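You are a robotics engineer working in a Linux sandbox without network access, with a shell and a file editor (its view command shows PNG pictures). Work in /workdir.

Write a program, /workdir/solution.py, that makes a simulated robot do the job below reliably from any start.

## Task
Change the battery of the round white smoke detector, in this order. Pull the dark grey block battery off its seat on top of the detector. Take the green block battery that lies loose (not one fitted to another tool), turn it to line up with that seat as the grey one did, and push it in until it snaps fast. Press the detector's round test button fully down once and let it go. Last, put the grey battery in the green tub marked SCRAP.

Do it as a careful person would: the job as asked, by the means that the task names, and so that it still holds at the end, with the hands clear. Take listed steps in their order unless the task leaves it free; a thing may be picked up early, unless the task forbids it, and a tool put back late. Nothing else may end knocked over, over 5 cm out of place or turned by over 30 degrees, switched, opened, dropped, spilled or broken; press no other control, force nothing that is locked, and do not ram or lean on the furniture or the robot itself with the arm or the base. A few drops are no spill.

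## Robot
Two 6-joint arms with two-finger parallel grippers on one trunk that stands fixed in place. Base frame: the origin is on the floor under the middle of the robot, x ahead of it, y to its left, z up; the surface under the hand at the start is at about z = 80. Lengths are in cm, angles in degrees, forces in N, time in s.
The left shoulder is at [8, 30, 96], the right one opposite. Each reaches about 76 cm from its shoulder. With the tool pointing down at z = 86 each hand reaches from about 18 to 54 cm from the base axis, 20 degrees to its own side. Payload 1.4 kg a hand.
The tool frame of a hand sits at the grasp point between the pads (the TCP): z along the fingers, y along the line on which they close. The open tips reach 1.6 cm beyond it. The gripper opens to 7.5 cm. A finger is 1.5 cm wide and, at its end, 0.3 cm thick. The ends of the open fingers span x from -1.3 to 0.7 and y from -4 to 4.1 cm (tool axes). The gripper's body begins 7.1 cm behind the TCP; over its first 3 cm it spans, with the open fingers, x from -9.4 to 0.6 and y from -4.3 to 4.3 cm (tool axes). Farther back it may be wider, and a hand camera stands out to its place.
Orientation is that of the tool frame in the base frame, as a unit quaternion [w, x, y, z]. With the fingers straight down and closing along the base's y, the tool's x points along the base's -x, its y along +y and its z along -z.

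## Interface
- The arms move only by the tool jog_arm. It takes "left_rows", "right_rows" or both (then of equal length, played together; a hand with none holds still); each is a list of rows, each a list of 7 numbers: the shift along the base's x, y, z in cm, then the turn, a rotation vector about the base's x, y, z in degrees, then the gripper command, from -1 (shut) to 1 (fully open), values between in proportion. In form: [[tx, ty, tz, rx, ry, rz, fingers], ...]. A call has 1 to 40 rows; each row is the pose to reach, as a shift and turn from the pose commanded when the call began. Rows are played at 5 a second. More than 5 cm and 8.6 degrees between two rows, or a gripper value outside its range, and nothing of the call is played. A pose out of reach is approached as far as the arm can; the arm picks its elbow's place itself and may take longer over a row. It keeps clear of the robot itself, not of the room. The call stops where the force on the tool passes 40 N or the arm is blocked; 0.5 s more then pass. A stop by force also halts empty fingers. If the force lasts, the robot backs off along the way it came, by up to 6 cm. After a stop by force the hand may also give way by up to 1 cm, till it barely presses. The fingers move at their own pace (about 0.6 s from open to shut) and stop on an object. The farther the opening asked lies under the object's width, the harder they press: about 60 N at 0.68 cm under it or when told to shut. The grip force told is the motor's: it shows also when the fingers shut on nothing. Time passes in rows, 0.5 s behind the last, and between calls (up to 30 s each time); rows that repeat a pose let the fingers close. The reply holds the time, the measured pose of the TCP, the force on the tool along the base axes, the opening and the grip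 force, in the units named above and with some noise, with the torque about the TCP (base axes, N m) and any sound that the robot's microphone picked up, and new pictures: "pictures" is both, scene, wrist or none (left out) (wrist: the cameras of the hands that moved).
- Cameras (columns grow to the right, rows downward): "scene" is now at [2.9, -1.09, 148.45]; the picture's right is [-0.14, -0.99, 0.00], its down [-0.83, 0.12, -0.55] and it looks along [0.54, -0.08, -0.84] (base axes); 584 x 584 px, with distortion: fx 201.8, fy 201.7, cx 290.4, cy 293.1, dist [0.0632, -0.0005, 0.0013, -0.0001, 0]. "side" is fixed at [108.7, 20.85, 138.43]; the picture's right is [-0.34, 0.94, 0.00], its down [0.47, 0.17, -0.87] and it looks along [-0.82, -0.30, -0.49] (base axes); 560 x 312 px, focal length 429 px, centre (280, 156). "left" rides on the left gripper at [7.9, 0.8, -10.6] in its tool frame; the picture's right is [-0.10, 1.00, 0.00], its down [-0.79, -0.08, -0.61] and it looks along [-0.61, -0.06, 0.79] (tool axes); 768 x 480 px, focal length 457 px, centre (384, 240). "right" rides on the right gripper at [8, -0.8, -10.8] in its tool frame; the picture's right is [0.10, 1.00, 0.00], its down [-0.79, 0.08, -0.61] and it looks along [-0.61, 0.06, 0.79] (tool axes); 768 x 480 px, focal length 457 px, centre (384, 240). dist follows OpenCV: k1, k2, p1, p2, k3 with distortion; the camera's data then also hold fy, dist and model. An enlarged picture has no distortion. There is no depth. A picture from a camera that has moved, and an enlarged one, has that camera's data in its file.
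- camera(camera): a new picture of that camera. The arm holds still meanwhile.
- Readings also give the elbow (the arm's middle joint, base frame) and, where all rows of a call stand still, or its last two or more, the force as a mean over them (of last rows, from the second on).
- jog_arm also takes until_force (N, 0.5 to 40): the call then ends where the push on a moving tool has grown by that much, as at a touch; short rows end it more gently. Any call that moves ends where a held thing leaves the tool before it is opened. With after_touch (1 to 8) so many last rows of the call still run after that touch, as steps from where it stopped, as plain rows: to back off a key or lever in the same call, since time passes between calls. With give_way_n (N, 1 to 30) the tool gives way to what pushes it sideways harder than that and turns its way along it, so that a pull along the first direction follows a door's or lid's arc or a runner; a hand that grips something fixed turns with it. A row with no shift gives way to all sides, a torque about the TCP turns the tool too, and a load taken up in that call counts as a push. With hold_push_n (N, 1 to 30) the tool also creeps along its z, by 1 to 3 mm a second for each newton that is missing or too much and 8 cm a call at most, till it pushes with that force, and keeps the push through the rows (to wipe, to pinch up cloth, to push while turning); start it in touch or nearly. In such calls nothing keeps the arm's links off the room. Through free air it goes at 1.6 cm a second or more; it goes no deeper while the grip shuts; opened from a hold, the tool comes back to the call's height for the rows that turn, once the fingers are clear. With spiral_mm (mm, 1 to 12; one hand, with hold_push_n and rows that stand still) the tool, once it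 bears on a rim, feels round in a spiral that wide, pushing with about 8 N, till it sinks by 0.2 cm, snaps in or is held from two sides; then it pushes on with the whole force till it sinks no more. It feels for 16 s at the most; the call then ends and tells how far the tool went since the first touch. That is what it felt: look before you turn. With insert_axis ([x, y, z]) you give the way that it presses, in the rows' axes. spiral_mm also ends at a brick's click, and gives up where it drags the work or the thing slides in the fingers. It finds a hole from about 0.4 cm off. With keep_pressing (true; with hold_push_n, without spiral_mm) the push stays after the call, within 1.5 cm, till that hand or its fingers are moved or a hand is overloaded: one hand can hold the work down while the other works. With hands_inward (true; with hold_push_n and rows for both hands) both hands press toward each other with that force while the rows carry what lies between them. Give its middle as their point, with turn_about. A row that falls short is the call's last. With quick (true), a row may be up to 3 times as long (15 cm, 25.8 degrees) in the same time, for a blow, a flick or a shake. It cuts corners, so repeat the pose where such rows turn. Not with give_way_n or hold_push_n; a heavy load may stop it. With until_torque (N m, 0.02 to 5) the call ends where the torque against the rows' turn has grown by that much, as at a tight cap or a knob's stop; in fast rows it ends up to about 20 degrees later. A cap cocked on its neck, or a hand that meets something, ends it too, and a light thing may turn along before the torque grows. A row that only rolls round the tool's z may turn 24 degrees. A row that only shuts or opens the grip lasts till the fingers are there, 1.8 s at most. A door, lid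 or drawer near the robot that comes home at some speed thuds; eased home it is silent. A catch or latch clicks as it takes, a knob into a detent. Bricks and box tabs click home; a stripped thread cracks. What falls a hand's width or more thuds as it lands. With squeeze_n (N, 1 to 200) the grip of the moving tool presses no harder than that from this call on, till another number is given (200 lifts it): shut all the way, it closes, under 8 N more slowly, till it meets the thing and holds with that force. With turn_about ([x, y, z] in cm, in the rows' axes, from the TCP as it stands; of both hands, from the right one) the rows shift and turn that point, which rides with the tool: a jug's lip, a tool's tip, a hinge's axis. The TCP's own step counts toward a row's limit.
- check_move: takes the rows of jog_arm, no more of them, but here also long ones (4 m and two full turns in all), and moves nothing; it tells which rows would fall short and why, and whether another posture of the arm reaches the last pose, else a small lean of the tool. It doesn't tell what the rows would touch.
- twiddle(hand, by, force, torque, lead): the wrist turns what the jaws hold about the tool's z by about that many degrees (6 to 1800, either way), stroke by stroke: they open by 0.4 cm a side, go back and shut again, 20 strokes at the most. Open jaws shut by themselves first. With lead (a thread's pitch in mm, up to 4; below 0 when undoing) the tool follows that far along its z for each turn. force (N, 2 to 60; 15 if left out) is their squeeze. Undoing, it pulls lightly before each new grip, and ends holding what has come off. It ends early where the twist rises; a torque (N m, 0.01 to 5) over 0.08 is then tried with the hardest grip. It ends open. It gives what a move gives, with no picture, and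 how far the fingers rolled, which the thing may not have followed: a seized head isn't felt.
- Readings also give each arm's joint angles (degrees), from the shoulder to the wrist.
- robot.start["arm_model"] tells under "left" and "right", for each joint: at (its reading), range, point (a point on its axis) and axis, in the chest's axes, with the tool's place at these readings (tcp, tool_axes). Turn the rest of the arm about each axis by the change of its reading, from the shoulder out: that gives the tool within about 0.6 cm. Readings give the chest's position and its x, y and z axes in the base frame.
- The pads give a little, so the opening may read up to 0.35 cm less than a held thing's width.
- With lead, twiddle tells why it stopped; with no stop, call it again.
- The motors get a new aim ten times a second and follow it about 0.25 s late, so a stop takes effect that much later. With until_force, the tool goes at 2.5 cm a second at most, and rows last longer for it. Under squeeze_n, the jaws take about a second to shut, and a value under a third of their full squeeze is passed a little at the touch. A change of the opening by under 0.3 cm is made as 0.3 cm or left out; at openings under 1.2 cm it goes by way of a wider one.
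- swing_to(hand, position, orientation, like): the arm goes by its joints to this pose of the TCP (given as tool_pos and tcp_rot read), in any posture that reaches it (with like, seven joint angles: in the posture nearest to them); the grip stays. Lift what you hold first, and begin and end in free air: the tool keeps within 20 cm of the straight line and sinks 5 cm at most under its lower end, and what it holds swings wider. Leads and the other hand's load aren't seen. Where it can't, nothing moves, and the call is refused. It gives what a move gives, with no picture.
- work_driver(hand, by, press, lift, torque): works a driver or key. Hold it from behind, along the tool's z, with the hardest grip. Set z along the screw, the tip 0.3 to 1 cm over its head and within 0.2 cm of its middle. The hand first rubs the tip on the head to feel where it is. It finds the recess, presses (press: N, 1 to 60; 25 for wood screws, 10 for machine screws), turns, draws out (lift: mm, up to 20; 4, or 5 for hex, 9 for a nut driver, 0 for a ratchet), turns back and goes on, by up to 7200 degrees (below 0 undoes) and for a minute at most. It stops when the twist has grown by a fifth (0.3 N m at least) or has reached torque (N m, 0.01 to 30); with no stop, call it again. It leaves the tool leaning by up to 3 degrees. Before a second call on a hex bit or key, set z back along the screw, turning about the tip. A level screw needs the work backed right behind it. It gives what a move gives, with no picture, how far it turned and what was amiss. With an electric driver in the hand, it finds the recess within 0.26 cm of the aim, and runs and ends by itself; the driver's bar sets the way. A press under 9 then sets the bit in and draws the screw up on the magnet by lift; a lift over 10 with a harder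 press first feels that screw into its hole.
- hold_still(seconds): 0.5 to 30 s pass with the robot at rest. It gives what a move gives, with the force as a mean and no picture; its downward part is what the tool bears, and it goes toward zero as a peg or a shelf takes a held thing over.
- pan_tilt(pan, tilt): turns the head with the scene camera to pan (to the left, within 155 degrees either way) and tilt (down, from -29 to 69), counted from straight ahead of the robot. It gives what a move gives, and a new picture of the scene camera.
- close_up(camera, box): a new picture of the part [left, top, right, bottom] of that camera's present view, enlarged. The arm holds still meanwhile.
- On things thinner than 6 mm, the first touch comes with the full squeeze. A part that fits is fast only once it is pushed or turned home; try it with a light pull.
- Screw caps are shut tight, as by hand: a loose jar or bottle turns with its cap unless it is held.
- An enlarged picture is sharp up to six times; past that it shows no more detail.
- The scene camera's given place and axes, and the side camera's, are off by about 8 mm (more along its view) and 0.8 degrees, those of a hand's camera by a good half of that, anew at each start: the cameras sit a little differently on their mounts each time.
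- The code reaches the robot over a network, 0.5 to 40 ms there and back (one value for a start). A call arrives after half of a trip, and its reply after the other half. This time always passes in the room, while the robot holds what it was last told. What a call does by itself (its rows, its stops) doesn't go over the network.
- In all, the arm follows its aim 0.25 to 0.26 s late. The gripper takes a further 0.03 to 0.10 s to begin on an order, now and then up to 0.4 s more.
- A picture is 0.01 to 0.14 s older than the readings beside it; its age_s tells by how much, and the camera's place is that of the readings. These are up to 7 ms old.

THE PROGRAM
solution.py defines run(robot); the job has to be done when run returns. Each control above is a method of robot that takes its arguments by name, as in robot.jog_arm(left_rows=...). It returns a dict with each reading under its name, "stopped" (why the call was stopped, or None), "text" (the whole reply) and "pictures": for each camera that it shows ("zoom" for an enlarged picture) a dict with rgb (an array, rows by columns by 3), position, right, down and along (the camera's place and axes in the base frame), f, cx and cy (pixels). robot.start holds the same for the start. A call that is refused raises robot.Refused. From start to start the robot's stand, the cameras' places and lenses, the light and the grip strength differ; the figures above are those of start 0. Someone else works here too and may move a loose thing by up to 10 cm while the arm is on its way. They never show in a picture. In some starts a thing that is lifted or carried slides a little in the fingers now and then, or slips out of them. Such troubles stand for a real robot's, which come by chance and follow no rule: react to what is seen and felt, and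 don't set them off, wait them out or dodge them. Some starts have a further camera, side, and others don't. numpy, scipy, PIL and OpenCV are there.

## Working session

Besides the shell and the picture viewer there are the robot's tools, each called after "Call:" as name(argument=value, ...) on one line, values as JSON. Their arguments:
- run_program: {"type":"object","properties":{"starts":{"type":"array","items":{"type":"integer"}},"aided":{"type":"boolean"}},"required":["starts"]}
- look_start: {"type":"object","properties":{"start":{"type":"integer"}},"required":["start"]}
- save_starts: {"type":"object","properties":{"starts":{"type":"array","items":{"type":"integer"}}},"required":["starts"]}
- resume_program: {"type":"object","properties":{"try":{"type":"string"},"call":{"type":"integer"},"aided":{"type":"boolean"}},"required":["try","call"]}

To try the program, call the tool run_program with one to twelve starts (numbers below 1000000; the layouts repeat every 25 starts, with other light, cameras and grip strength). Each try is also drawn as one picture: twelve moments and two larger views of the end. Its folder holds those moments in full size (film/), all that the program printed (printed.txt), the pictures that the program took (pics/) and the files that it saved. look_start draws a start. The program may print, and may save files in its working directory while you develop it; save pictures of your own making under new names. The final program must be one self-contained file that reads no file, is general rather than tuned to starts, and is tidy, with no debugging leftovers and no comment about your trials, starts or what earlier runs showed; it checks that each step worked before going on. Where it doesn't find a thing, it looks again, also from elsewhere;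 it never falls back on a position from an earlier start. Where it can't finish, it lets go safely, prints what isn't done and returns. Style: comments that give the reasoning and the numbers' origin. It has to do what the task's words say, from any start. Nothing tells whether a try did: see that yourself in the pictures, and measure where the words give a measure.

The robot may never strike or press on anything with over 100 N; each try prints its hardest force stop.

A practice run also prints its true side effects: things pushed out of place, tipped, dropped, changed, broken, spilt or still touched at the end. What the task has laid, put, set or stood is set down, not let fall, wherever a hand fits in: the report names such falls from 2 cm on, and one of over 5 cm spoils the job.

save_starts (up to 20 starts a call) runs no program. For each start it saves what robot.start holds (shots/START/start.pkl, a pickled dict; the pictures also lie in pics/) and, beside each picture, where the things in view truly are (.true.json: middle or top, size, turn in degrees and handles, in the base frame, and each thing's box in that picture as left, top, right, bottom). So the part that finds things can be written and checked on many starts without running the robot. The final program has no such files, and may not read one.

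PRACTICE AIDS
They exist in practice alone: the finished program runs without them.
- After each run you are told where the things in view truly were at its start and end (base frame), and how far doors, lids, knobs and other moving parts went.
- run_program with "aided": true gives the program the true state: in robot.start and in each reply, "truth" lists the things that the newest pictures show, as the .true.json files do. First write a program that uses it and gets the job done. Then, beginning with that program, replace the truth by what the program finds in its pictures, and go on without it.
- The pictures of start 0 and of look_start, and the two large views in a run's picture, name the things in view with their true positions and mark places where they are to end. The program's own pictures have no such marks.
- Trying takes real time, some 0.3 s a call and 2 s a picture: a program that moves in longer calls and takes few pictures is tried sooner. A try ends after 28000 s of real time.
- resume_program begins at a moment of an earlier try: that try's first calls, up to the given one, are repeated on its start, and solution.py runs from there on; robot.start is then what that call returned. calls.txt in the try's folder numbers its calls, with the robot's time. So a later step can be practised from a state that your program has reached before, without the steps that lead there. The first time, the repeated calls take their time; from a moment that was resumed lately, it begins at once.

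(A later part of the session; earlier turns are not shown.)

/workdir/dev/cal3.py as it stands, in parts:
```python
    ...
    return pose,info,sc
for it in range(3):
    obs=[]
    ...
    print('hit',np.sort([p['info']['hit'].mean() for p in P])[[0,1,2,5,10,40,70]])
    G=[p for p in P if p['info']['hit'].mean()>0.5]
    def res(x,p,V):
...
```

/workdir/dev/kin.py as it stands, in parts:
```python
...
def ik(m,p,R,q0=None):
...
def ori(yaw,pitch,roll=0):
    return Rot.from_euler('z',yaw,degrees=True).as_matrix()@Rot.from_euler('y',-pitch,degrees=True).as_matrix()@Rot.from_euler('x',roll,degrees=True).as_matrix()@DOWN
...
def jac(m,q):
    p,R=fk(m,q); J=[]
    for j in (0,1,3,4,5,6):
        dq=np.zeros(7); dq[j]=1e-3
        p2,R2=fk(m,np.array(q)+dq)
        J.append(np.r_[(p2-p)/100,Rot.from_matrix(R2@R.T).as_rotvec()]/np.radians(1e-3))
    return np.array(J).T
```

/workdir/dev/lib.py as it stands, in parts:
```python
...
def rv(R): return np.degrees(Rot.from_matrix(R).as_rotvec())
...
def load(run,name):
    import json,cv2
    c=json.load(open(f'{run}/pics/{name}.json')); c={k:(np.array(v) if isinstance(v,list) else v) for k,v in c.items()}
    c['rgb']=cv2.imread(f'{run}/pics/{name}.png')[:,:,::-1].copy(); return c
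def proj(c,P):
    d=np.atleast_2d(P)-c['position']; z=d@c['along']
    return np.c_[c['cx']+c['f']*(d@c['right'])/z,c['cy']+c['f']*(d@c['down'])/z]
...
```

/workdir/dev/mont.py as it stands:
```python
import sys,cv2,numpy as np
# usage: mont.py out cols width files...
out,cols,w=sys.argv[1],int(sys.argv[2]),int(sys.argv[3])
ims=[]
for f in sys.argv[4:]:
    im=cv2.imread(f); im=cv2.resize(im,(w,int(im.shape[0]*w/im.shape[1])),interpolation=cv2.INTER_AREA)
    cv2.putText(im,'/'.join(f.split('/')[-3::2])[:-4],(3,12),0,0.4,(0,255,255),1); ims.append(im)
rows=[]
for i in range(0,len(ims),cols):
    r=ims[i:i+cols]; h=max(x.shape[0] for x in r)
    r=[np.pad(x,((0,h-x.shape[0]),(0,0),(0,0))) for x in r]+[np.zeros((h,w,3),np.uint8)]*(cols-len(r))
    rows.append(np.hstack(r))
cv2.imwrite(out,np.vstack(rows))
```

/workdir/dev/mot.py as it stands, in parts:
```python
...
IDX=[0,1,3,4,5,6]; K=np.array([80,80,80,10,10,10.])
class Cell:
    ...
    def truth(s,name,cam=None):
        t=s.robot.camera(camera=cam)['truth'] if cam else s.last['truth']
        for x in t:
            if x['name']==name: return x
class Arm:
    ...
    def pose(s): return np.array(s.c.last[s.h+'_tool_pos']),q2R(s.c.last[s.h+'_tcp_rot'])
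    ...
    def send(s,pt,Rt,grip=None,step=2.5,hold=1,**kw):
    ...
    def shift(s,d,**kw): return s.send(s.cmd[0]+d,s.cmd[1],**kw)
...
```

```bash
cd /workdir/dev; sed -i 's/^V=np.array.*/V=np.array([[0.3,1.5,-3.0],[0.27,0.67,-1.2],[0.26,0.28,1.61],[0.24,0,1.59],[-0.78,0,1.52],[-2.95,0,-1.3]])/; s/mean()>0.5\]/mean()>0.4]/; s/range(3):/range(5):/' cal3.py; time python3 cal3.py | tail -32
```

```text
 [-2.89  0.   -1.35]] rms 0.4601762801888995 mean [ 0.   -0.02 -0.   -0.06  0.   -0.01] std [0.4  0.25 0.39 0.25 0.22 0.15]
hit [0.65 0.66 0.67 0.75 0.8  0.96 1.  ]
[[ 0.77  1.34 -3.03]
 [ 0.66  0.7  -1.21]
 [ 0.61  0.25  1.57]
 [ 0.54  0.    1.55]
 [-0.58  0.    1.56]
 [-2.85  0.   -1.38]] rms 0.38755632815647595 mean [-0.   -0.02 -0.   -0.05 -0.   -0.01] std [0.4  0.25 0.39 0.27 0.2  0.17]
hit [0.59 0.66 0.66 0.76 0.81 0.97 1.  ]
[[ 0.78  1.32 -3.03]
 [ 0.67  0.7  -1.22]
 [ 0.61  0.25  1.56]
 [ 0.53  0.    1.56]
 [-0.61  0.    1.55]
 [-2.84  0.   -1.39]] rms 0.3880847477176034 mean [-0.   -0.02 -0.   -0.05 -0.   -0.01] std [0.4  0.25 0.39 0.27 0.2  0.17]
hit [0.66 0.67 0.67 0.77 0.81 0.96 1.  ]
[[ 0.79  1.32 -3.03]
 [ 0.67  0.7  -1.22]
 [ 0.61  0.25  1.57]
 [ 0.53  0.    1.56]
 [-0.62  0.    1.54]
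 [-2.84  0.   -1.39]] rms 0.38862741533464296 mean [-0.   -0.02 -0.   -0.05 -0.   -0.01] std [0.4  0.25 0.39 0.26 0.2  0.17]
hit [0.66 0.67 0.67 0.77 0.81 0.97 1.  ]
[[ 0.79  1.32 -3.03]
 [ 0.67  0.7  -1.22]
 [ 0.61  0.25  1.57]
 [ 0.53  0.    1.57]
 [-0.62  0.    1.54]
 [-2.84  0.   -1.39]] rms 0.38912342831134983 mean [-0.   -0.02 -0.   -0.05 -0.   -0.01] std [0.4  0.25 0.39 0.26 0.2  0.17]
left [-0.03 -0.04  0.01 -0.12 -0.02  0.01]
right [ 0.03  0.   -0.01  0.02  0.02 -0.03]
[1.08 0.76 1.19 0.64 0.55 0.42]
real	0m22.123s
user	0m21.148s
sys	0m1.167s
```

View /workdir/view/m.png

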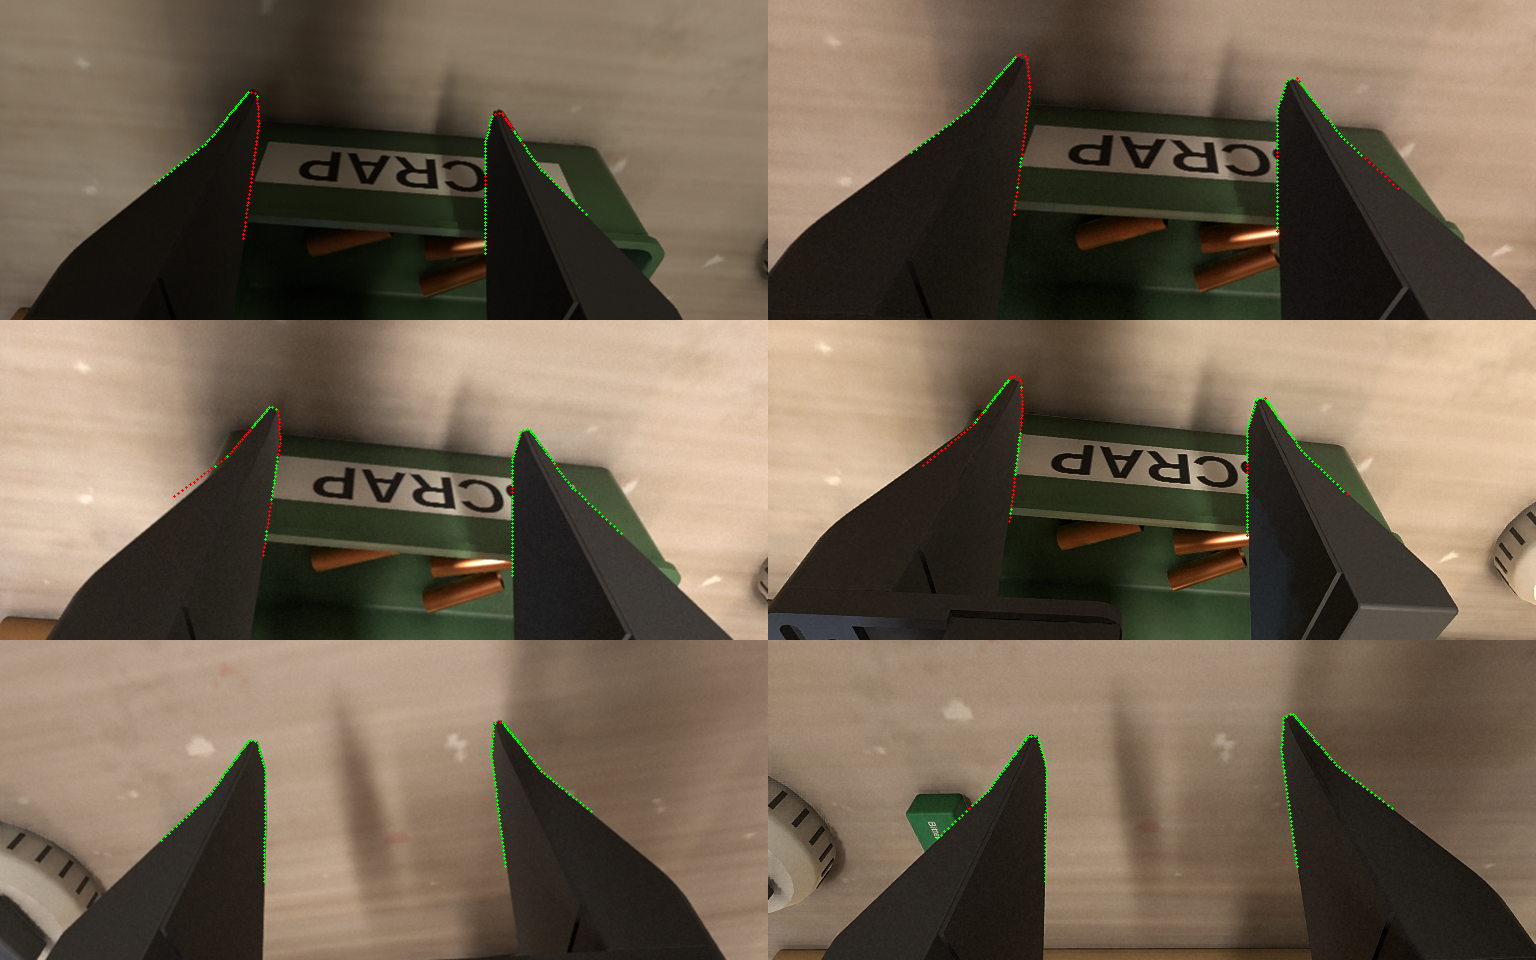

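```bash
cd /workdir
cat > solution.py <<'E'
import sys; sys.path.insert(0,'/workdir/dev')
from mot import *
def run(robot):
    c=Cell(robot); L=c.L; R=c.R
    det=np.array(c.truth('smoke detector')['centre'])+[0,0,1.5]
    L.send([33,40,100],ori(10,10),step=4.5); R.send([33,-40,100],ori(-10,10),step=4.5)
    cam=robot.pan_tilt(pan=0,tilt=55)['pictures']['scene']
    for y in (-24,0,24):
        P=np.array([48,y,81]); uv=proj(cam,P)[0]; s=cam['f']*19/((P-cam['position'])@cam['along'])
        robot.close_up(camera='scene',box=[int(uv[0]-s),int(uv[1]-s),int(uv[0]+s),int(uv[1]+s)])
    L.send(det+[-4,12,8],ori(0,25)); L.send(det+[-1,2,5],ori(0,25))
    rng=np.random.default_rng(1); log=[]
    for i in range(24):
        q0=ik(L.m,*L.pose())[0]
        if i%2==0: L.send(det+[-1,2,5]+rng.uniform(-1,1,3),Rot.from_rotvec(np.radians(rng.uniform(-2,2,3))).as_matrix()@ori(0,25),hold=0,step=1.5)
        else: L.shift(rng.uniform(-.2,.2,3),hold=1)
        q1=ik(L.m,*L.pose())[0]; qc=ik(L.m,*L.cmd)[0]; log.append(np.r_[(q1-q0)[IDX],(qc-q1)[IDX]])
    np.save('lag.npy',np.array(log))
E
```

```text
(no output)
```

Call:
run_program(starts=[1,6,23], aided=true)

```text
start 1: the program ran to its end; ended at 31 s after 32 calls; force stops 0; side effects: none; picture: runs/017_start1/film.png
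truly, at the start (base frame, cm): smoke detector middle [50.0, 0.0, 81.5], turned 0.0 degrees; smoke detector test button middle [50.0, -2.2, 83.4], slid to -0.0 (shut 0.0, open 0.4); grey block battery middle [50.0, 2.0, 83.9], turned 0.0 degrees; green offcut tub middle [52.0, -28.0, 83.5], turned -90.0 degrees; pipe offcut middle [49.2, -31.0, 81.1], turned -81.0 degrees; pipe offcut middle [49.2, -24.0, 81.1], turned -90.0 degrees; pipe offcut middle [52.2, -30.9, 81.1], turned -63.0 degrees; pipe offcut middle [52.2, -23.9, 81.1], turned -72.0 degrees; pipe offcut middle [55.2, -23.9, 81.1], turned -54.0 degrees; green block battery middle [50.0, 13.0, 80.8], turned 0.0 degrees; fixing batten middle [68.0, 27.0, 82.2], turned -90.0 degrees; skirting sample middle [67.5, -26.0, 85.9], turned -90.0 degrees; oak moulding middle [67.0, -49.0, 84.0], turned -90.0 degrees; stud offcut middle [68.0, 2.0, 83.1], turned -90.0 degrees; dowel joint block middle [81.0, -30.0, 82.0], turned -90.0 degrees; claw hammer middle [80.8, 21.3, 81.6], turned -90.0 degrees
truly, at the end (base frame, cm): smoke detector middle [50.0, 0.0, 81.5], turned 0.0 degrees; smoke detector test button middle [50.0, -2.2, 83.4], slid to -0.0 (shut 0.0, open 0.4); grey block battery middle [50.0, 2.0, 83.9], turned 0.0 degrees; green offcut tub middle [52.0, -28.0, 83.5], turned -90.0 degrees; green block battery middle [50.0, 13.0, 80.8], turned 0.0 degrees; stud offcut middle [68.0, 2.0, 83.1], turned -90.0 degrees; sunk screw head middle [68.0, 17.0, 84.4], turned to -0.0 degrees (shut 0.0, open 360.0); pipe offcut middle [49.2, -31.0, 81.1], turned -81.0 degrees; pipe offcut middle [49.2, -24.0, 81.1], turned -90.0 degrees; pipe offcut middle [52.2, -23.9, 81.1], turned -72.0 degrees; pipe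 offcut middle [55.2, -23.9, 81.1], turned -54.0 degrees; pipe offcut middle [52.2, -30.9, 81.1], turned -63.0 degrees; middle screw head middle [68.0, 27.0, 86.6], turned to -0.0 degrees (shut 0.0, open 360.0); middle screw middle [68.0, 27.0, 85.3], slid to -0.0 (shut 0.0, open 2.2); fixing batten middle [68.0, 27.0, 82.2], turned -90.0 degrees; dark floorboard offcut middle [80.0, -12.0, 81.1], turned -90.0 degrees
truly, parts that move: smoke detector test button slides from 0 (shut) to 4 (open) mm: -0 at the start, -0 to -0 on the way, -0 at the end; sunk screw head turns from 0 (shut) to 360 (open) degrees: -0 at the start, -0 to -0 on the way, -0 at the end; left screw head turns from 0 (shut) to 360 (open) degrees: -0 at the start, -0 to -0 on the way, -0 at the end; left screw slides from 0 (shut) to 22 (open) mm: -0 at the start, -0 to -0 on the way, -0 at the end; middle screw head turns from 0 (shut) to 360 (open) degrees: -0 at the start, -0 to -0 on the way, -0 at the end; middle screw slides from 0 (shut) to 22 (open) mm: -0 at the start, -0 to -0 on the way, -0 at the end

start 6: the program ran to its end; ended at 30 s after 32 calls; force stops 0; side effects: none; picture: runs/017_start6/film.png
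truly, at the start (base frame, cm): smoke detector middle [45.0, 5.0, 81.5], turned 0.0 degrees; smoke detector test button middle [45.0, 2.8, 83.4], slid to -0.0 (shut 0.0, open 0.4); grey block battery middle [45.0, 7.0, 83.9], turned 0.0 degrees; green offcut tub middle [47.0, -23.0, 83.5], turned -90.0 degrees; green block battery middle [45.0, 18.0, 80.8], turned 0.0 degrees; pipe offcut middle [44.2, -26.0, 81.1], turned -81.0 degrees; pipe offcut middle [47.2, -25.9, 81.1], turned -63.0 degrees; pipe offcut middle [44.2, -19.0, 81.1], turned -90.0 degrees; pipe offcut middle [47.2, -18.9, 81.1], turned -72.0 degrees; pipe offcut middle [50.2, -18.9, 81.1], turned -54.0 degrees; fixing batten middle [63.0, 32.0, 82.2], turned -90.0 degrees; sunk screw head middle [63.0, 22.0, 84.4], turned to -0.0 degrees (shut 0.0, open 360.0); stud offcut middle [63.0, 7.0, 83.1], turned -90.0 degrees; skirting sample middle [62.5, -21.0, 85.9], turned -90.0 degrees; oak moulding middle [62.0, -44.0, 84.0], turned -90.0 degrees; claw hammer middle [75.8, 26.3, 81.6], turned -90.0 degrees
truly, at the end (base frame, cm): smoke detector middle [45.0, 5.0, 81.5], turned 0.0 degrees; smoke detector test button middle [45.0, 2.8, 83.4], slid to -0.0 (shut 0.0, open 0.4); grey block battery middle [45.0, 7.0, 83.9], turned 0.0 degrees; green offcut tub middle [47.0, -23.0, 83.5], turned -90.0 degrees; green block battery middle [45.0, 18.0, 80.8], turned 0.0 degrees; proud nail middle [63.0, 7.0, 87.3], slid to 0.0 (shut 0.0, open 1.6); stud offcut middle [63.0, 7.0, 83.1], turned -90.0 degrees; sunk screw head middle [63.0, 22.0, 84.4], turned to -0.0 degrees (shut 0.0, open 360.0); pipe offcut middle [44.2, -26.0, 81.1], turned -81.0 degrees; pipe offcut middle [44.2, -19.0, 81.1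], turned -90.0 degrees; pipe offcut middle [47.2, -18.9, 81.1], turned -72.0 degrees; pipe offcut middle [47.2, -25.9, 81.1], turned -63.0 degrees; pipe offcut middle [50.2, -18.9, 81.1], turned -54.0 degrees; middle screw head middle [63.0, 32.0, 86.6], turned to -0.0 degrees (shut 0.0, open 360.0); middle screw middle [63.0, 32.0, 85.3], slid to -0.0 (shut 0.0, open 2.2); fixing batten middle [63.0, 32.0, 82.2], turned -90.0 degrees
truly, parts that move: smoke detector test button slides from 0 (shut) to 4 (open) mm: -0 at the start, -0 to -0 on the way, -0 at the end; sunk screw head turns from 0 (shut) to 360 (open) degrees: -0 at the start, -0 to -0 on the way, -0 at the end; glue gun trigger slides from 0 (shut) to 12 (open) mm: -0 at the start, -0 to -0 on the way, -0 at the end; glue gun switch turns from -8 (shut) to 8 (open) degrees: -8 at the start, -8 to -8 on the way, -8 at the end; left screw head turns from 0 (shut) to 360 (open) degrees: -0 at the start, -0 to -0 on the way, -0 at the end; left screw slides from 0 (shut) to 22 (open) mm: -0 at the start, -0 to -0 on the way, -0 at the end; middle screw head turns from 0 (shut) to 360 (open) degrees: -0 at the start, -0 to -0 on the way, -0 at the end; middle screw slides from 0 (shut) to 22 (open) mm: -0 at the start, -0 to -0 on the way, -0 at the end

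start 23: the program ran to its end; ended at 30 s after 32 calls; force stops 0; side effects: none; picture: runs/017_start23/film.png
truly, at the start (base frame, cm): smoke detector middle [50.0, 5.0, 81.5], turned 0.0 degrees; smoke detector test button middle [50.0, 2.8, 83.4], slid to -0.0 (shut 0.0, open 0.4); grey block battery middle [50.0, 7.0, 83.9], turned 0.0 degrees; green offcut tub middle [52.0, -23.0, 83.5], turned -90.0 degrees; pipe offcut middle [49.2, -26.0, 81.1], turned -81.0 degrees; pipe offcut middle [52.2, -25.9, 81.1], turned -63.0 degrees; pipe offcut middle [49.2, -19.0, 81.1], turned -90.0 degrees; green block battery middle [50.0, 18.0, 80.8], turned 0.0 degrees; pipe offcut middle [52.2, -18.9, 81.1], turned -72.0 degrees; pipe offcut middle [55.2, -18.9, 81.1], turned -54.0 degrees; fixing batten middle [68.0, 32.0, 82.2], turned -90.0 degrees; skirting sample middle [67.5, -21.0, 85.9], turned -90.0 degrees; oak moulding middle [67.0, -44.0, 84.0], turned -90.0 degrees; stud offcut middle [68.0, 7.0, 83.1], turned -90.0 degrees; claw hammer middle [80.8, 26.3, 81.6], turned -90.0 degrees; fluted dowel middle [81.0, -25.0, 85.2], slid to 0.0 (shut 0.0, open 2.5)
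truly, at the end (base frame, cm): smoke detector middle [50.0, 5.0, 81.5], turned 0.0 degrees; smoke detector test button middle [50.0, 2.8, 83.4], slid to -0.0 (shut 0.0, open 0.4); grey block battery middle [50.0, 7.0, 83.9], turned 0.0 degrees; green offcut tub middle [52.0, -23.0, 83.5], turned -90.0 degrees; green block battery middle [50.0, 18.0, 80.8], turned 0.0 degrees; stud offcut middle [68.0, 7.0, 83.1], turned -90.0 degrees; sunk screw head middle [68.0, 22.0, 84.4], turned to -0.0 degrees (shut 0.0, open 360.0); pipe offcut middle [49.2, -19.0, 81.1], turned -90.0 degrees; pipe offcut middle [52.2, -18.9, 81.1], turned -72.0 degrees; pipe offcut middle [55.2, -18.9, 81.1], turned -54.0 degrees; pipe offcut middle [49.2, -26.0, 81.1], turned -81.0 degrees; pipe offcut middle [52.2, -25.9, 81.1], turned -63.0 degrees; middle screw head middle [68.0, 32.0, 86.6], turned to -0.0 degrees (shut 0.0, open 360.0); middle screw middle [68.0, 32.0, 85.3], slid to -0.0 (shut 0.0, open 2.2); fixing batten middle [68.0, 32.0, 82.2], turned -90.0 degrees; skirting sample middle [67.5, -21.0, 85.9], turned -90.0 degrees
truly, parts that move: smoke detector test button slides from 0 (shut) to 4 (open) mm: -0 at the start, -0 to -0 on the way, -0 at the end; fluted dowel slides from 0 (shut) to 25 (open) mm: 0 at the start, 0 to 0 on the way, 0 at the end; sunk screw head turns from 0 (shut) to 360 (open) degrees: -0 at the start, -0 to -0 on the way, -0 at the end; left screw head turns from 0 (shut) to 360 (open) degrees: -0 at the start, -0 to -0 on the way, -0 at the end; left screw slides from 0 (shut) to 22 (open) mm: -0 at the start, -0 to -0 on the way, -0 at the end; middle screw head turns from 0 (shut) to 360 (open) degrees: -0 at the start, -0 to -0 on the way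, -0 at the end; middle screw slides from 0 (shut) to 22 (open) mm: -0 at the start, -0 to -0 on the way, -0 at the end
```

```bash
cd /workdir; python3 -c "
import numpy as np
np.set_printoptions(precision=2,suppress=True,linewidth=200)
for s in (1,6,23):
    a=np.load(f'runs/017_start{s}/lag.npy')
    if s==1: print(a[:14])
    print(s)
    for nm,sel in (('long',a[::2]),('short',a[1::2])):
      for sg in (1,-1):
        print(nm,sg,np.array([np.median(sel[sg*sel[:,j]>0.1,6+j]) for j in range(6)]),np.array([np.std(sel[sg*sel[:,j]>0.1,6+j]) for j in range(6)]))
" 2>/dev/null; ls runs/017_start1/pics | grep png; python3 dev/mont.py view/m.png 3 520 runs/017_start{1,6,23}/pics/*zoom.png
```

```text
[[-0.08 -0.06  1.99 -1.5   1.78 -0.48  0.17  0.39 -0.04 -0.11  0.57 -0.38]
 [ 0.05  0.09  0.13 -0.06  0.03 -0.05  0.06  0.64 -0.81  0.24  0.52 -0.38]
 [-0.01 -0.52  0.67  0.87 -2.42  0.21  0.05 -0.84 -0.03  0.26 -0.16  0.07]
 [ 0.06  0.01  0.03 -0.03  0.02  0.06  0.14 -0.64 -0.34  0.39 -0.12  0.16]
 [ 0.76  0.15 -2.57  1.58  0.92  3.31  0.27  0.48 -0.85  0.31  0.74  0.13]
 [ 0.06 -0.17 -0.19 -0.05  0.46  0.04 -0.    0.9  -1.14  0.53  0.2  -0.12]
 [ 0.57  0.05 -0.45  0.05  0.99 -0.96  0.23  0.21 -0.24 -0.26  0.52 -0.37]
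 [-0.01 -0.02 -0.3   0.06  0.03 -0.05  0.12  0.36 -0.55  0.12  0.45 -0.44]
 [-0.64 -0.34  4.53 -2.61 -1.93  0.27 -0.41 -0.57 -0.5   0.25 -0.25  0.05]
 [-0.03 -0.01  0.04 -0.03 -0.01 -0.03 -0.31 -0.38 -1.17  0.75 -0.22  0.14]
 [-0.76  1.09 -6.4   3.75 -0.4  -0.63 -0.3   1.13 -0.48  0.58 -0.45 -0.56]
 [-0.04  0.65 -0.7   0.55 -0.12 -0.19 -0.22  0.95 -0.88  0.66 -0.31 -0.33]
 [ 1.43  1.32 -2.69  3.27  1.56 -0.03  0.27  1.36 -1.64  1.02  0.54 -0.04]
 [ 0.42  0.86 -1.72  1.34  0.24  0.2   0.1   0.66 -0.34  0.    0.38  0.  ]]
1
long 1 [ 0.27  1.08 -0.03  0.32  0.53  0.07] [0.07 0.32 0.37 0.25 0.12 0.16]
long -1 [-0.23 -0.92 -0.64 -0.35 -0.22 -0.37] [0.12 0.18 0.41 0.36 0.12 0.11]
short 1 [ 0.1   0.61 -0.36  0.    0.2  -0.01] [0.   0.53 0.45 0.37 0.35 0.01]
short -1 [ 0.03  0.08 -0.55 -0.23 -0.31 -0.33] [0.   0.82 0.5  0.   0.   0.  ]
6
long 1 [0.17 0.51 0.43 0.08 0.34 0.12] [0.06 0.42 0.26 0.17 0.17 0.1 ]
long -1 [-0.28 -1.   -0.2  -0.19 -0.32 -0.33] [0.14 0.33 0.21 0.32 0.06 0.19]
short 1 [ 0.17  0.69  0.82  0.31 -0.48  0.06] [0.   0.17 0.   0.23 0.   0.  ]
short -1 [-0.02 -1.01 -0.4   0.04 -0.24 -0.22] [0.07 0.   0.29 0.47 0.   0.2 ]
23
long 1 [ 0.03  0.7  -0.1   0.3   0.39  0.06] [0.15 0.31 0.4  0.39 0.18 0.1 ]
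long -1 [-0.31 -0.52 -0.53 -0.06 -0.32 -0.28] [0.1  0.49 0.66 0.16 0.15 0.17]
short 1 [ 0.04  0.53  0.44  0.4  -0.36  0.14] [0.02 0.18 0.37 0.14 0.   0.  ]
short -1 [-0.08 -0.32 -0.89 -0.08 -0.57 -0.15] [0.08 0.46 0.36 0.14 0.   0.13]
000_left.png
000_right.png
000_scene.png
000_side.png
003_scene.png
004_zoom.png
005_zoom.png
006_zoom.png
```

View /workdir/view/m.png

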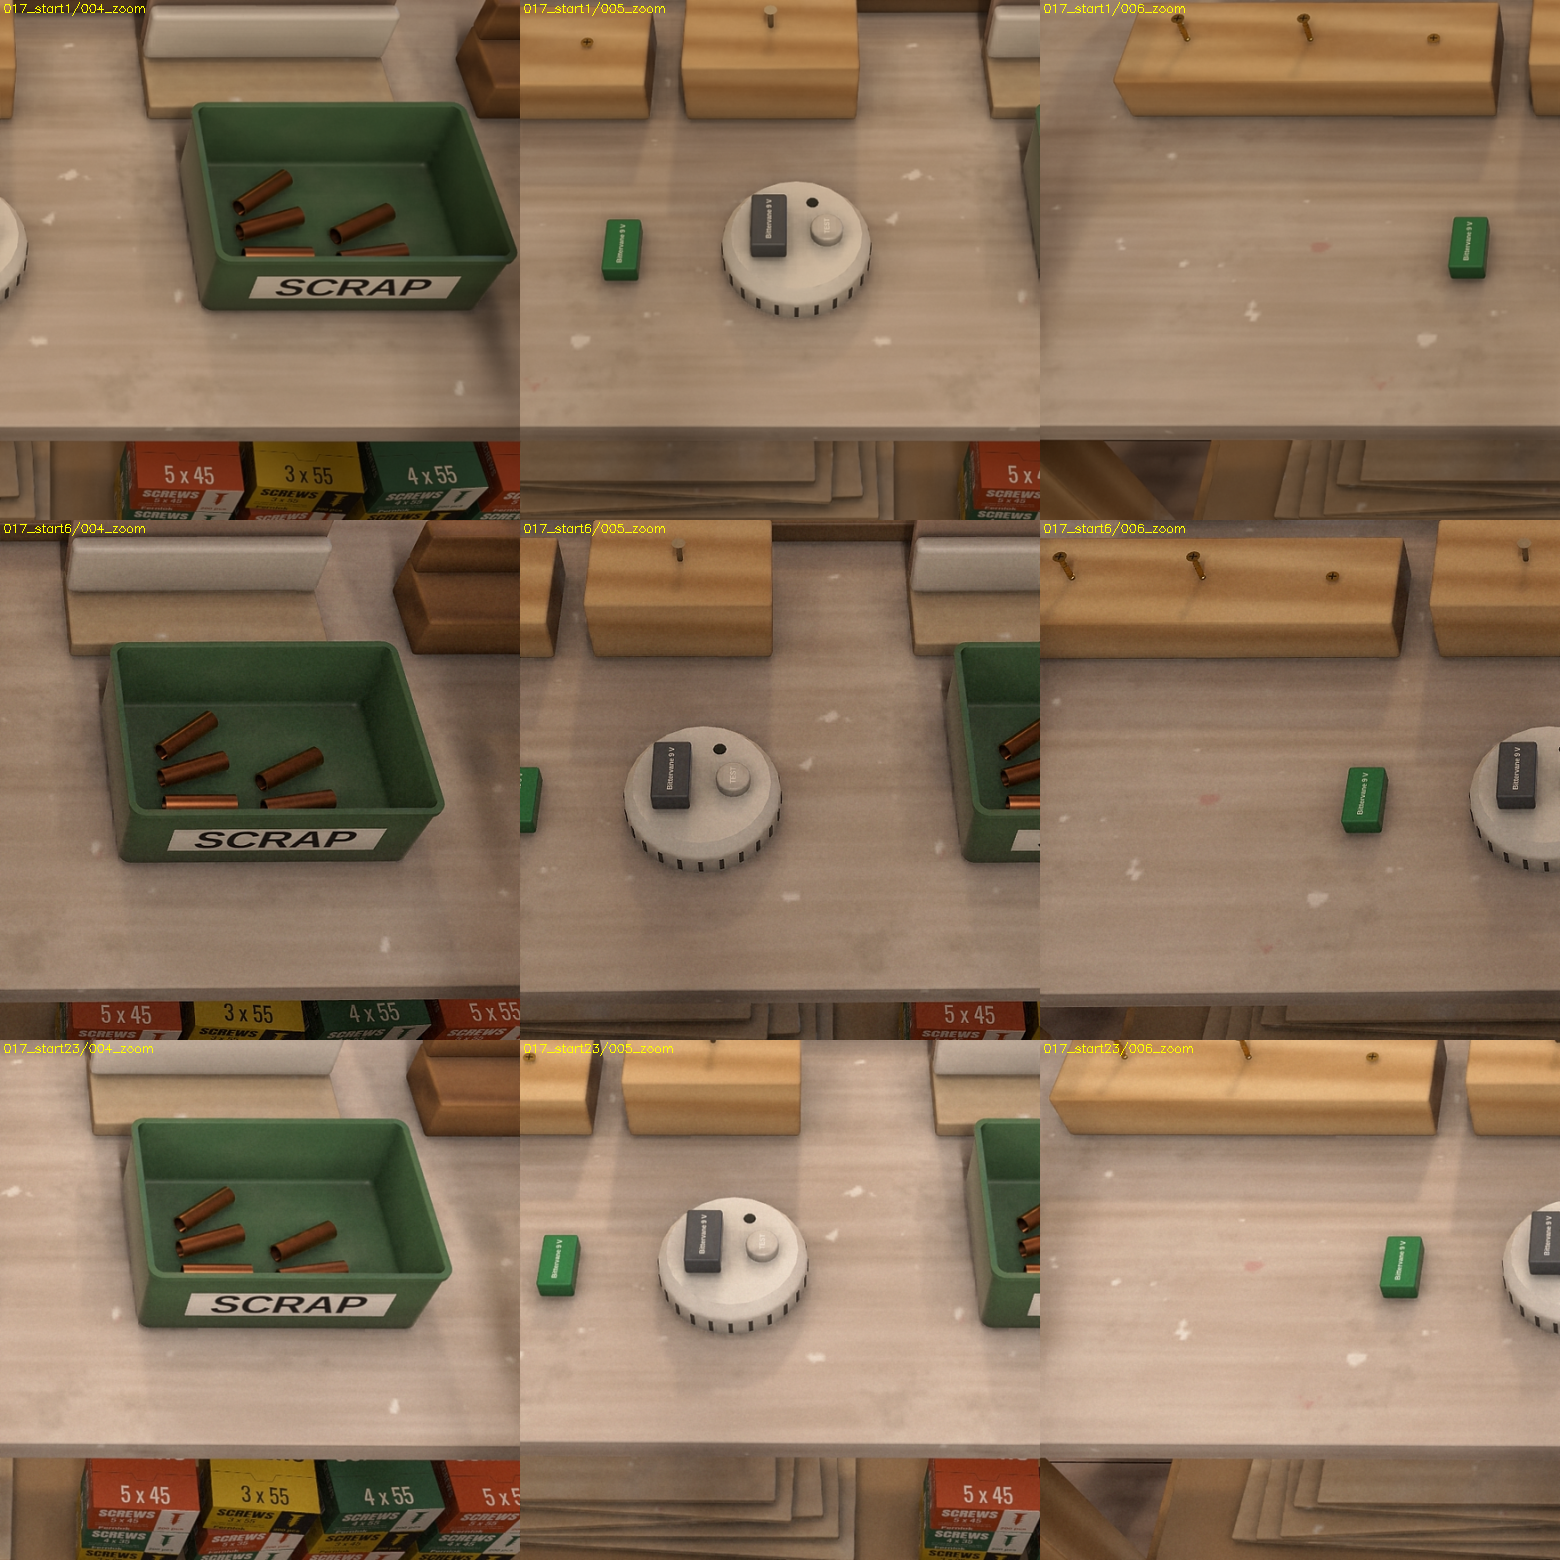

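```bash
cd /workdir; cat > solution.py <<'E'
import sys; sys.path.insert(0,'/workdir/dev')
from mot import *
D=np.array([.25,.85,.6,.4,.4,.3])
def run(robot):
    c=Cell(robot); L=c.L; R=c.R
    det=np.array(c.truth('smoke detector')['centre'])+[0,0,1.5]
    L.send(det+[-4,12,8],ori(0,25)); L.send(det+[-1,2,5],ori(0,25))
    def tw(a,b): return np.r_[(a[0]-b[0])/100,np.radians(rv(a[1]@b[1].T))]
    for mode in (0,1,2,3):
        rng=np.random.default_rng(1); errs=[]
        for i in range(8):
            T=(det+[-1,2,5]+rng.uniform(-.4,.4,3),Rot.from_rotvec(np.radians(rng.uniform(-1,1,3))).as_matrix()@ori(0,25)); J=jac(L.m,ik(L.m,*T)[0]); es=[]
            for k in range(4):
                P=L.pose(); e=np.degrees(np.linalg.solve(J,tw(T,P))); lag=np.degrees(np.linalg.solve(J,tw(L.cmd,P)))
                if mode==0: new=lag
                else:
                    g=(0,0.5,0.8,0.65)[mode]; s=np.sign(e); w=np.clip(np.abs(e)/(D*0.25),0,1)
                    new=lag+w*s*np.maximum(g*D-s*lag,0)
                x=J@np.radians(new)
                L.send(T[0]+100*x[:3],Rot.from_rotvec(x[3:]).as_matrix()@T[1],hold=(1,1,1,4)[mode])
                e=tw(T,L.pose()); es.append(np.r_[e[:3]*1000,np.degrees(e[3:])])
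            errs.append(es)
        print(mode); print(np.sqrt(np.mean(np.square(errs),0)))
E
```

```text
(no output)
```

Call:
run_program(starts=[1,6], aided=true)

```text
start 1: the program ran to its end; ended at 143 s after 130 calls; force stops 0; side effects: none; picture: runs/018_start1/film.png
truly, at the start (base frame, cm): smoke detector middle [50.0, 0.0, 81.5], turned 0.0 degrees; smoke detector test button middle [50.0, -2.2, 83.4], slid to -0.0 (shut 0.0, open 0.4); grey block battery middle [50.0, 2.0, 83.9], turned 0.0 degrees; green offcut tub middle [52.0, -28.0, 83.5], turned -90.0 degrees; pipe offcut middle [49.2, -31.0, 81.1], turned -81.0 degrees; pipe offcut middle [49.2, -24.0, 81.1], turned -90.0 degrees; pipe offcut middle [52.2, -30.9, 81.1], turned -63.0 degrees; pipe offcut middle [52.2, -23.9, 81.1], turned -72.0 degrees; pipe offcut middle [55.2, -23.9, 81.1], turned -54.0 degrees; green block battery middle [50.0, 13.0, 80.8], turned 0.0 degrees; fixing batten middle [68.0, 27.0, 82.2], turned -90.0 degrees; skirting sample middle [67.5, -26.0, 85.9], turned -90.0 degrees; oak moulding middle [67.0, -49.0, 84.0], turned -90.0 degrees; stud offcut middle [68.0, 2.0, 83.1], turned -90.0 degrees; dowel joint block middle [81.0, -30.0, 82.0], turned -90.0 degrees; claw hammer middle [80.8, 21.3, 81.6], turned -90.0 degrees
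truly, at the end (base frame, cm): smoke detector middle [50.0, 0.0, 81.5], turned 0.0 degrees; smoke detector test button middle [50.0, -2.2, 83.4], slid to -0.0 (shut 0.0, open 0.4); grey block battery middle [50.0, 2.0, 83.9], turned 0.0 degrees; green offcut tub middle [52.0, -28.0, 83.5], turned -90.0 degrees; pipe offcut middle [49.2, -31.0, 81.1], turned -81.0 degrees; green block battery middle [50.0, 13.0, 80.8], turned 0.0 degrees; pipe offcut middle [49.2, -24.0, 81.1], turned -90.0 degrees; pipe offcut middle [52.2, -30.9, 81.1], turned -63.0 degrees; pipe offcut middle [52.2, -23.9, 81.1], turned -72.0 degrees; pipe offcut middle [55.2, -23.9, 81.1], turned -54.0 degrees; stud offcut middle [68.0, 2.0, 83.1], turned -90.0 degrees; skirting sample middle [67.5, -26.0, 85.9], turned -90.0 degrees; fixing batten middle [68.0, 27.0, 82.2], turned -90.0 degrees; oak moulding middle [67.0, -49.0, 84.0], turned -90.0 degrees; dark floorboard offcut middle [80.0, -12.0, 81.1], turned -90.0 degrees; claw hammer middle [80.8, 21.3, 81.6], turned -90.0 degrees
truly, parts that move: smoke detector test button slides from 0 (shut) to 4 (open) mm: -0 at the start, -0 to -0 on the way, -0 at the end
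0
[[1.54 1.48 7.28 0.69 0.74 0.31]
 [0.67 0.84 1.03 0.22 0.21 0.21]
 [0.88 0.38 1.42 0.23 0.21 0.13]
 [0.85 0.48 1.55 0.2  0.14 0.14]]
1
[[1.42 0.85 2.57 0.22 0.33 0.23]
 [1.09 0.72 1.12 0.3  0.27 0.16]
 [0.6  0.47 1.46 0.21 0.17 0.18]
 [0.99 0.52 1.66 0.13 0.22 0.12]]
2
[[2.19 1.39 4.21 0.33 0.51 0.12]
 [1.66 1.04 2.34 0.27 0.35 0.18]
 [1.58 0.93 2.15 0.23 0.3  0.17]
 [2.56 1.44 3.74 0.38 0.55 0.19]]
3
[[1.06 0.95 3.71 0.37 0.32 0.15]
 [0.87 0.52 1.97 0.12 0.25 0.1 ]
 [0.89 0.79 1.61 0.14 0.21 0.11]
 [2.3  1.88 3.4  0.29 0.52 0.14]]

start 6: the program ran to its end; ended at 139 s after 130 calls; force stops 0; side effects: none; picture: runs/018_start6/film.png
truly, at the start (base frame, cm): smoke detector middle [45.0, 5.0, 81.5], turned 0.0 degrees; smoke detector test button middle [45.0, 2.8, 83.4], slid to -0.0 (shut 0.0, open 0.4); grey block battery middle [45.0, 7.0, 83.9], turned 0.0 degrees; green offcut tub middle [47.0, -23.0, 83.5], turned -90.0 degrees; green block battery middle [45.0, 18.0, 80.8], turned 0.0 degrees; pipe offcut middle [44.2, -26.0, 81.1], turned -81.0 degrees; pipe offcut middle [47.2, -25.9, 81.1], turned -63.0 degrees; pipe offcut middle [44.2, -19.0, 81.1], turned -90.0 degrees; pipe offcut middle [47.2, -18.9, 81.1], turned -72.0 degrees; pipe offcut middle [50.2, -18.9, 81.1], turned -54.0 degrees; fixing batten middle [63.0, 32.0, 82.2], turned -90.0 degrees; sunk screw head middle [63.0, 22.0, 84.4], turned to -0.0 degrees (shut 0.0, open 360.0); stud offcut middle [63.0, 7.0, 83.1], turned -90.0 degrees; skirting sample middle [62.5, -21.0, 85.9], turned -90.0 degrees; oak moulding middle [62.0, -44.0, 84.0], turned -90.0 degrees; claw hammer middle [75.8, 26.3, 81.6], turned -90.0 degrees
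truly, at the end (base frame, cm): smoke detector middle [45.0, 5.0, 81.5], turned 0.0 degrees; smoke detector test button middle [45.0, 2.8, 83.4], slid to -0.0 (shut 0.0, open 0.4); grey block battery middle [45.0, 7.0, 83.9], turned 0.0 degrees; green offcut tub middle [47.0, -23.0, 83.5], turned -90.0 degrees; green block battery middle [45.0, 18.0, 80.8], turned 0.0 degrees; pipe offcut middle [44.2, -26.0, 81.1], turned -81.0 degrees; pipe offcut middle [47.2, -25.9, 81.1], turned -63.0 degrees; pipe offcut middle [44.2, -19.0, 81.1], turned -90.0 degrees; stud offcut middle [63.0, 7.0, 83.1], turned -90.0 degrees; pipe offcut middle [47.2, -18.9, 81.1], turned -72.0 degrees; pipe offcut middle [50.2, -18.9, 81.1], turned -54.0 degrees; sunk screw head middle [63.0, 22.0, 84.4], turned to -0.0 degrees (shut 0.0, open 360.0); fixing batten middle [63.0, 32.0, 82.2], turned -90.0 degrees; dark floorboard offcut middle [75.0, -7.0, 81.1], turned -90.0 degrees; skirting sample middle [62.5, -21.0, 85.9], turned -90.0 degrees; oak moulding middle [62.0, -44.0, 84.0], turned -90.0 degrees
truly, parts that move: smoke detector test button slides from 0 (shut) to 4 (open) mm: -0 at the start, -0 to -0 on the way, -0 at the end; sunk screw head turns from 0 (shut) to 360 (open) degrees: -0 at the start, -0 to -0 on the way, -0 at the end
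0
[[1.5  1.84 5.23 0.55 0.69 0.34]
 [0.69 0.75 1.79 0.17 0.2  0.25]
 [0.6  0.65 1.1  0.18 0.16 0.17]
 [0.93 0.65 1.01 0.22 0.22 0.13]]
1
[[1.15 0.7  1.89 0.21 0.39 0.11]
 [0.59 0.51 0.76 0.21 0.15 0.14]
 [1.   0.67 0.73 0.22 0.28 0.14]
 [0.8  0.62 0.92 0.09 0.11 0.11]]
2
[[0.91 0.28 1.2  0.17 0.21 0.15]
 [0.86 0.86 1.24 0.2  0.29 0.14]
 [1.06 1.15 1.63 0.3  0.25 0.13]
 [0.91 0.78 1.36 0.14 0.18 0.15]]
3
[[0.97 0.82 1.95 0.16 0.28 0.08]
 [0.72 0.83 0.67 0.14 0.13 0.11]
 [0.62 0.42 1.02 0.13 0.15 0.11]
 [0.89 0.72 0.63 0.12 0.24 0.12]]
```

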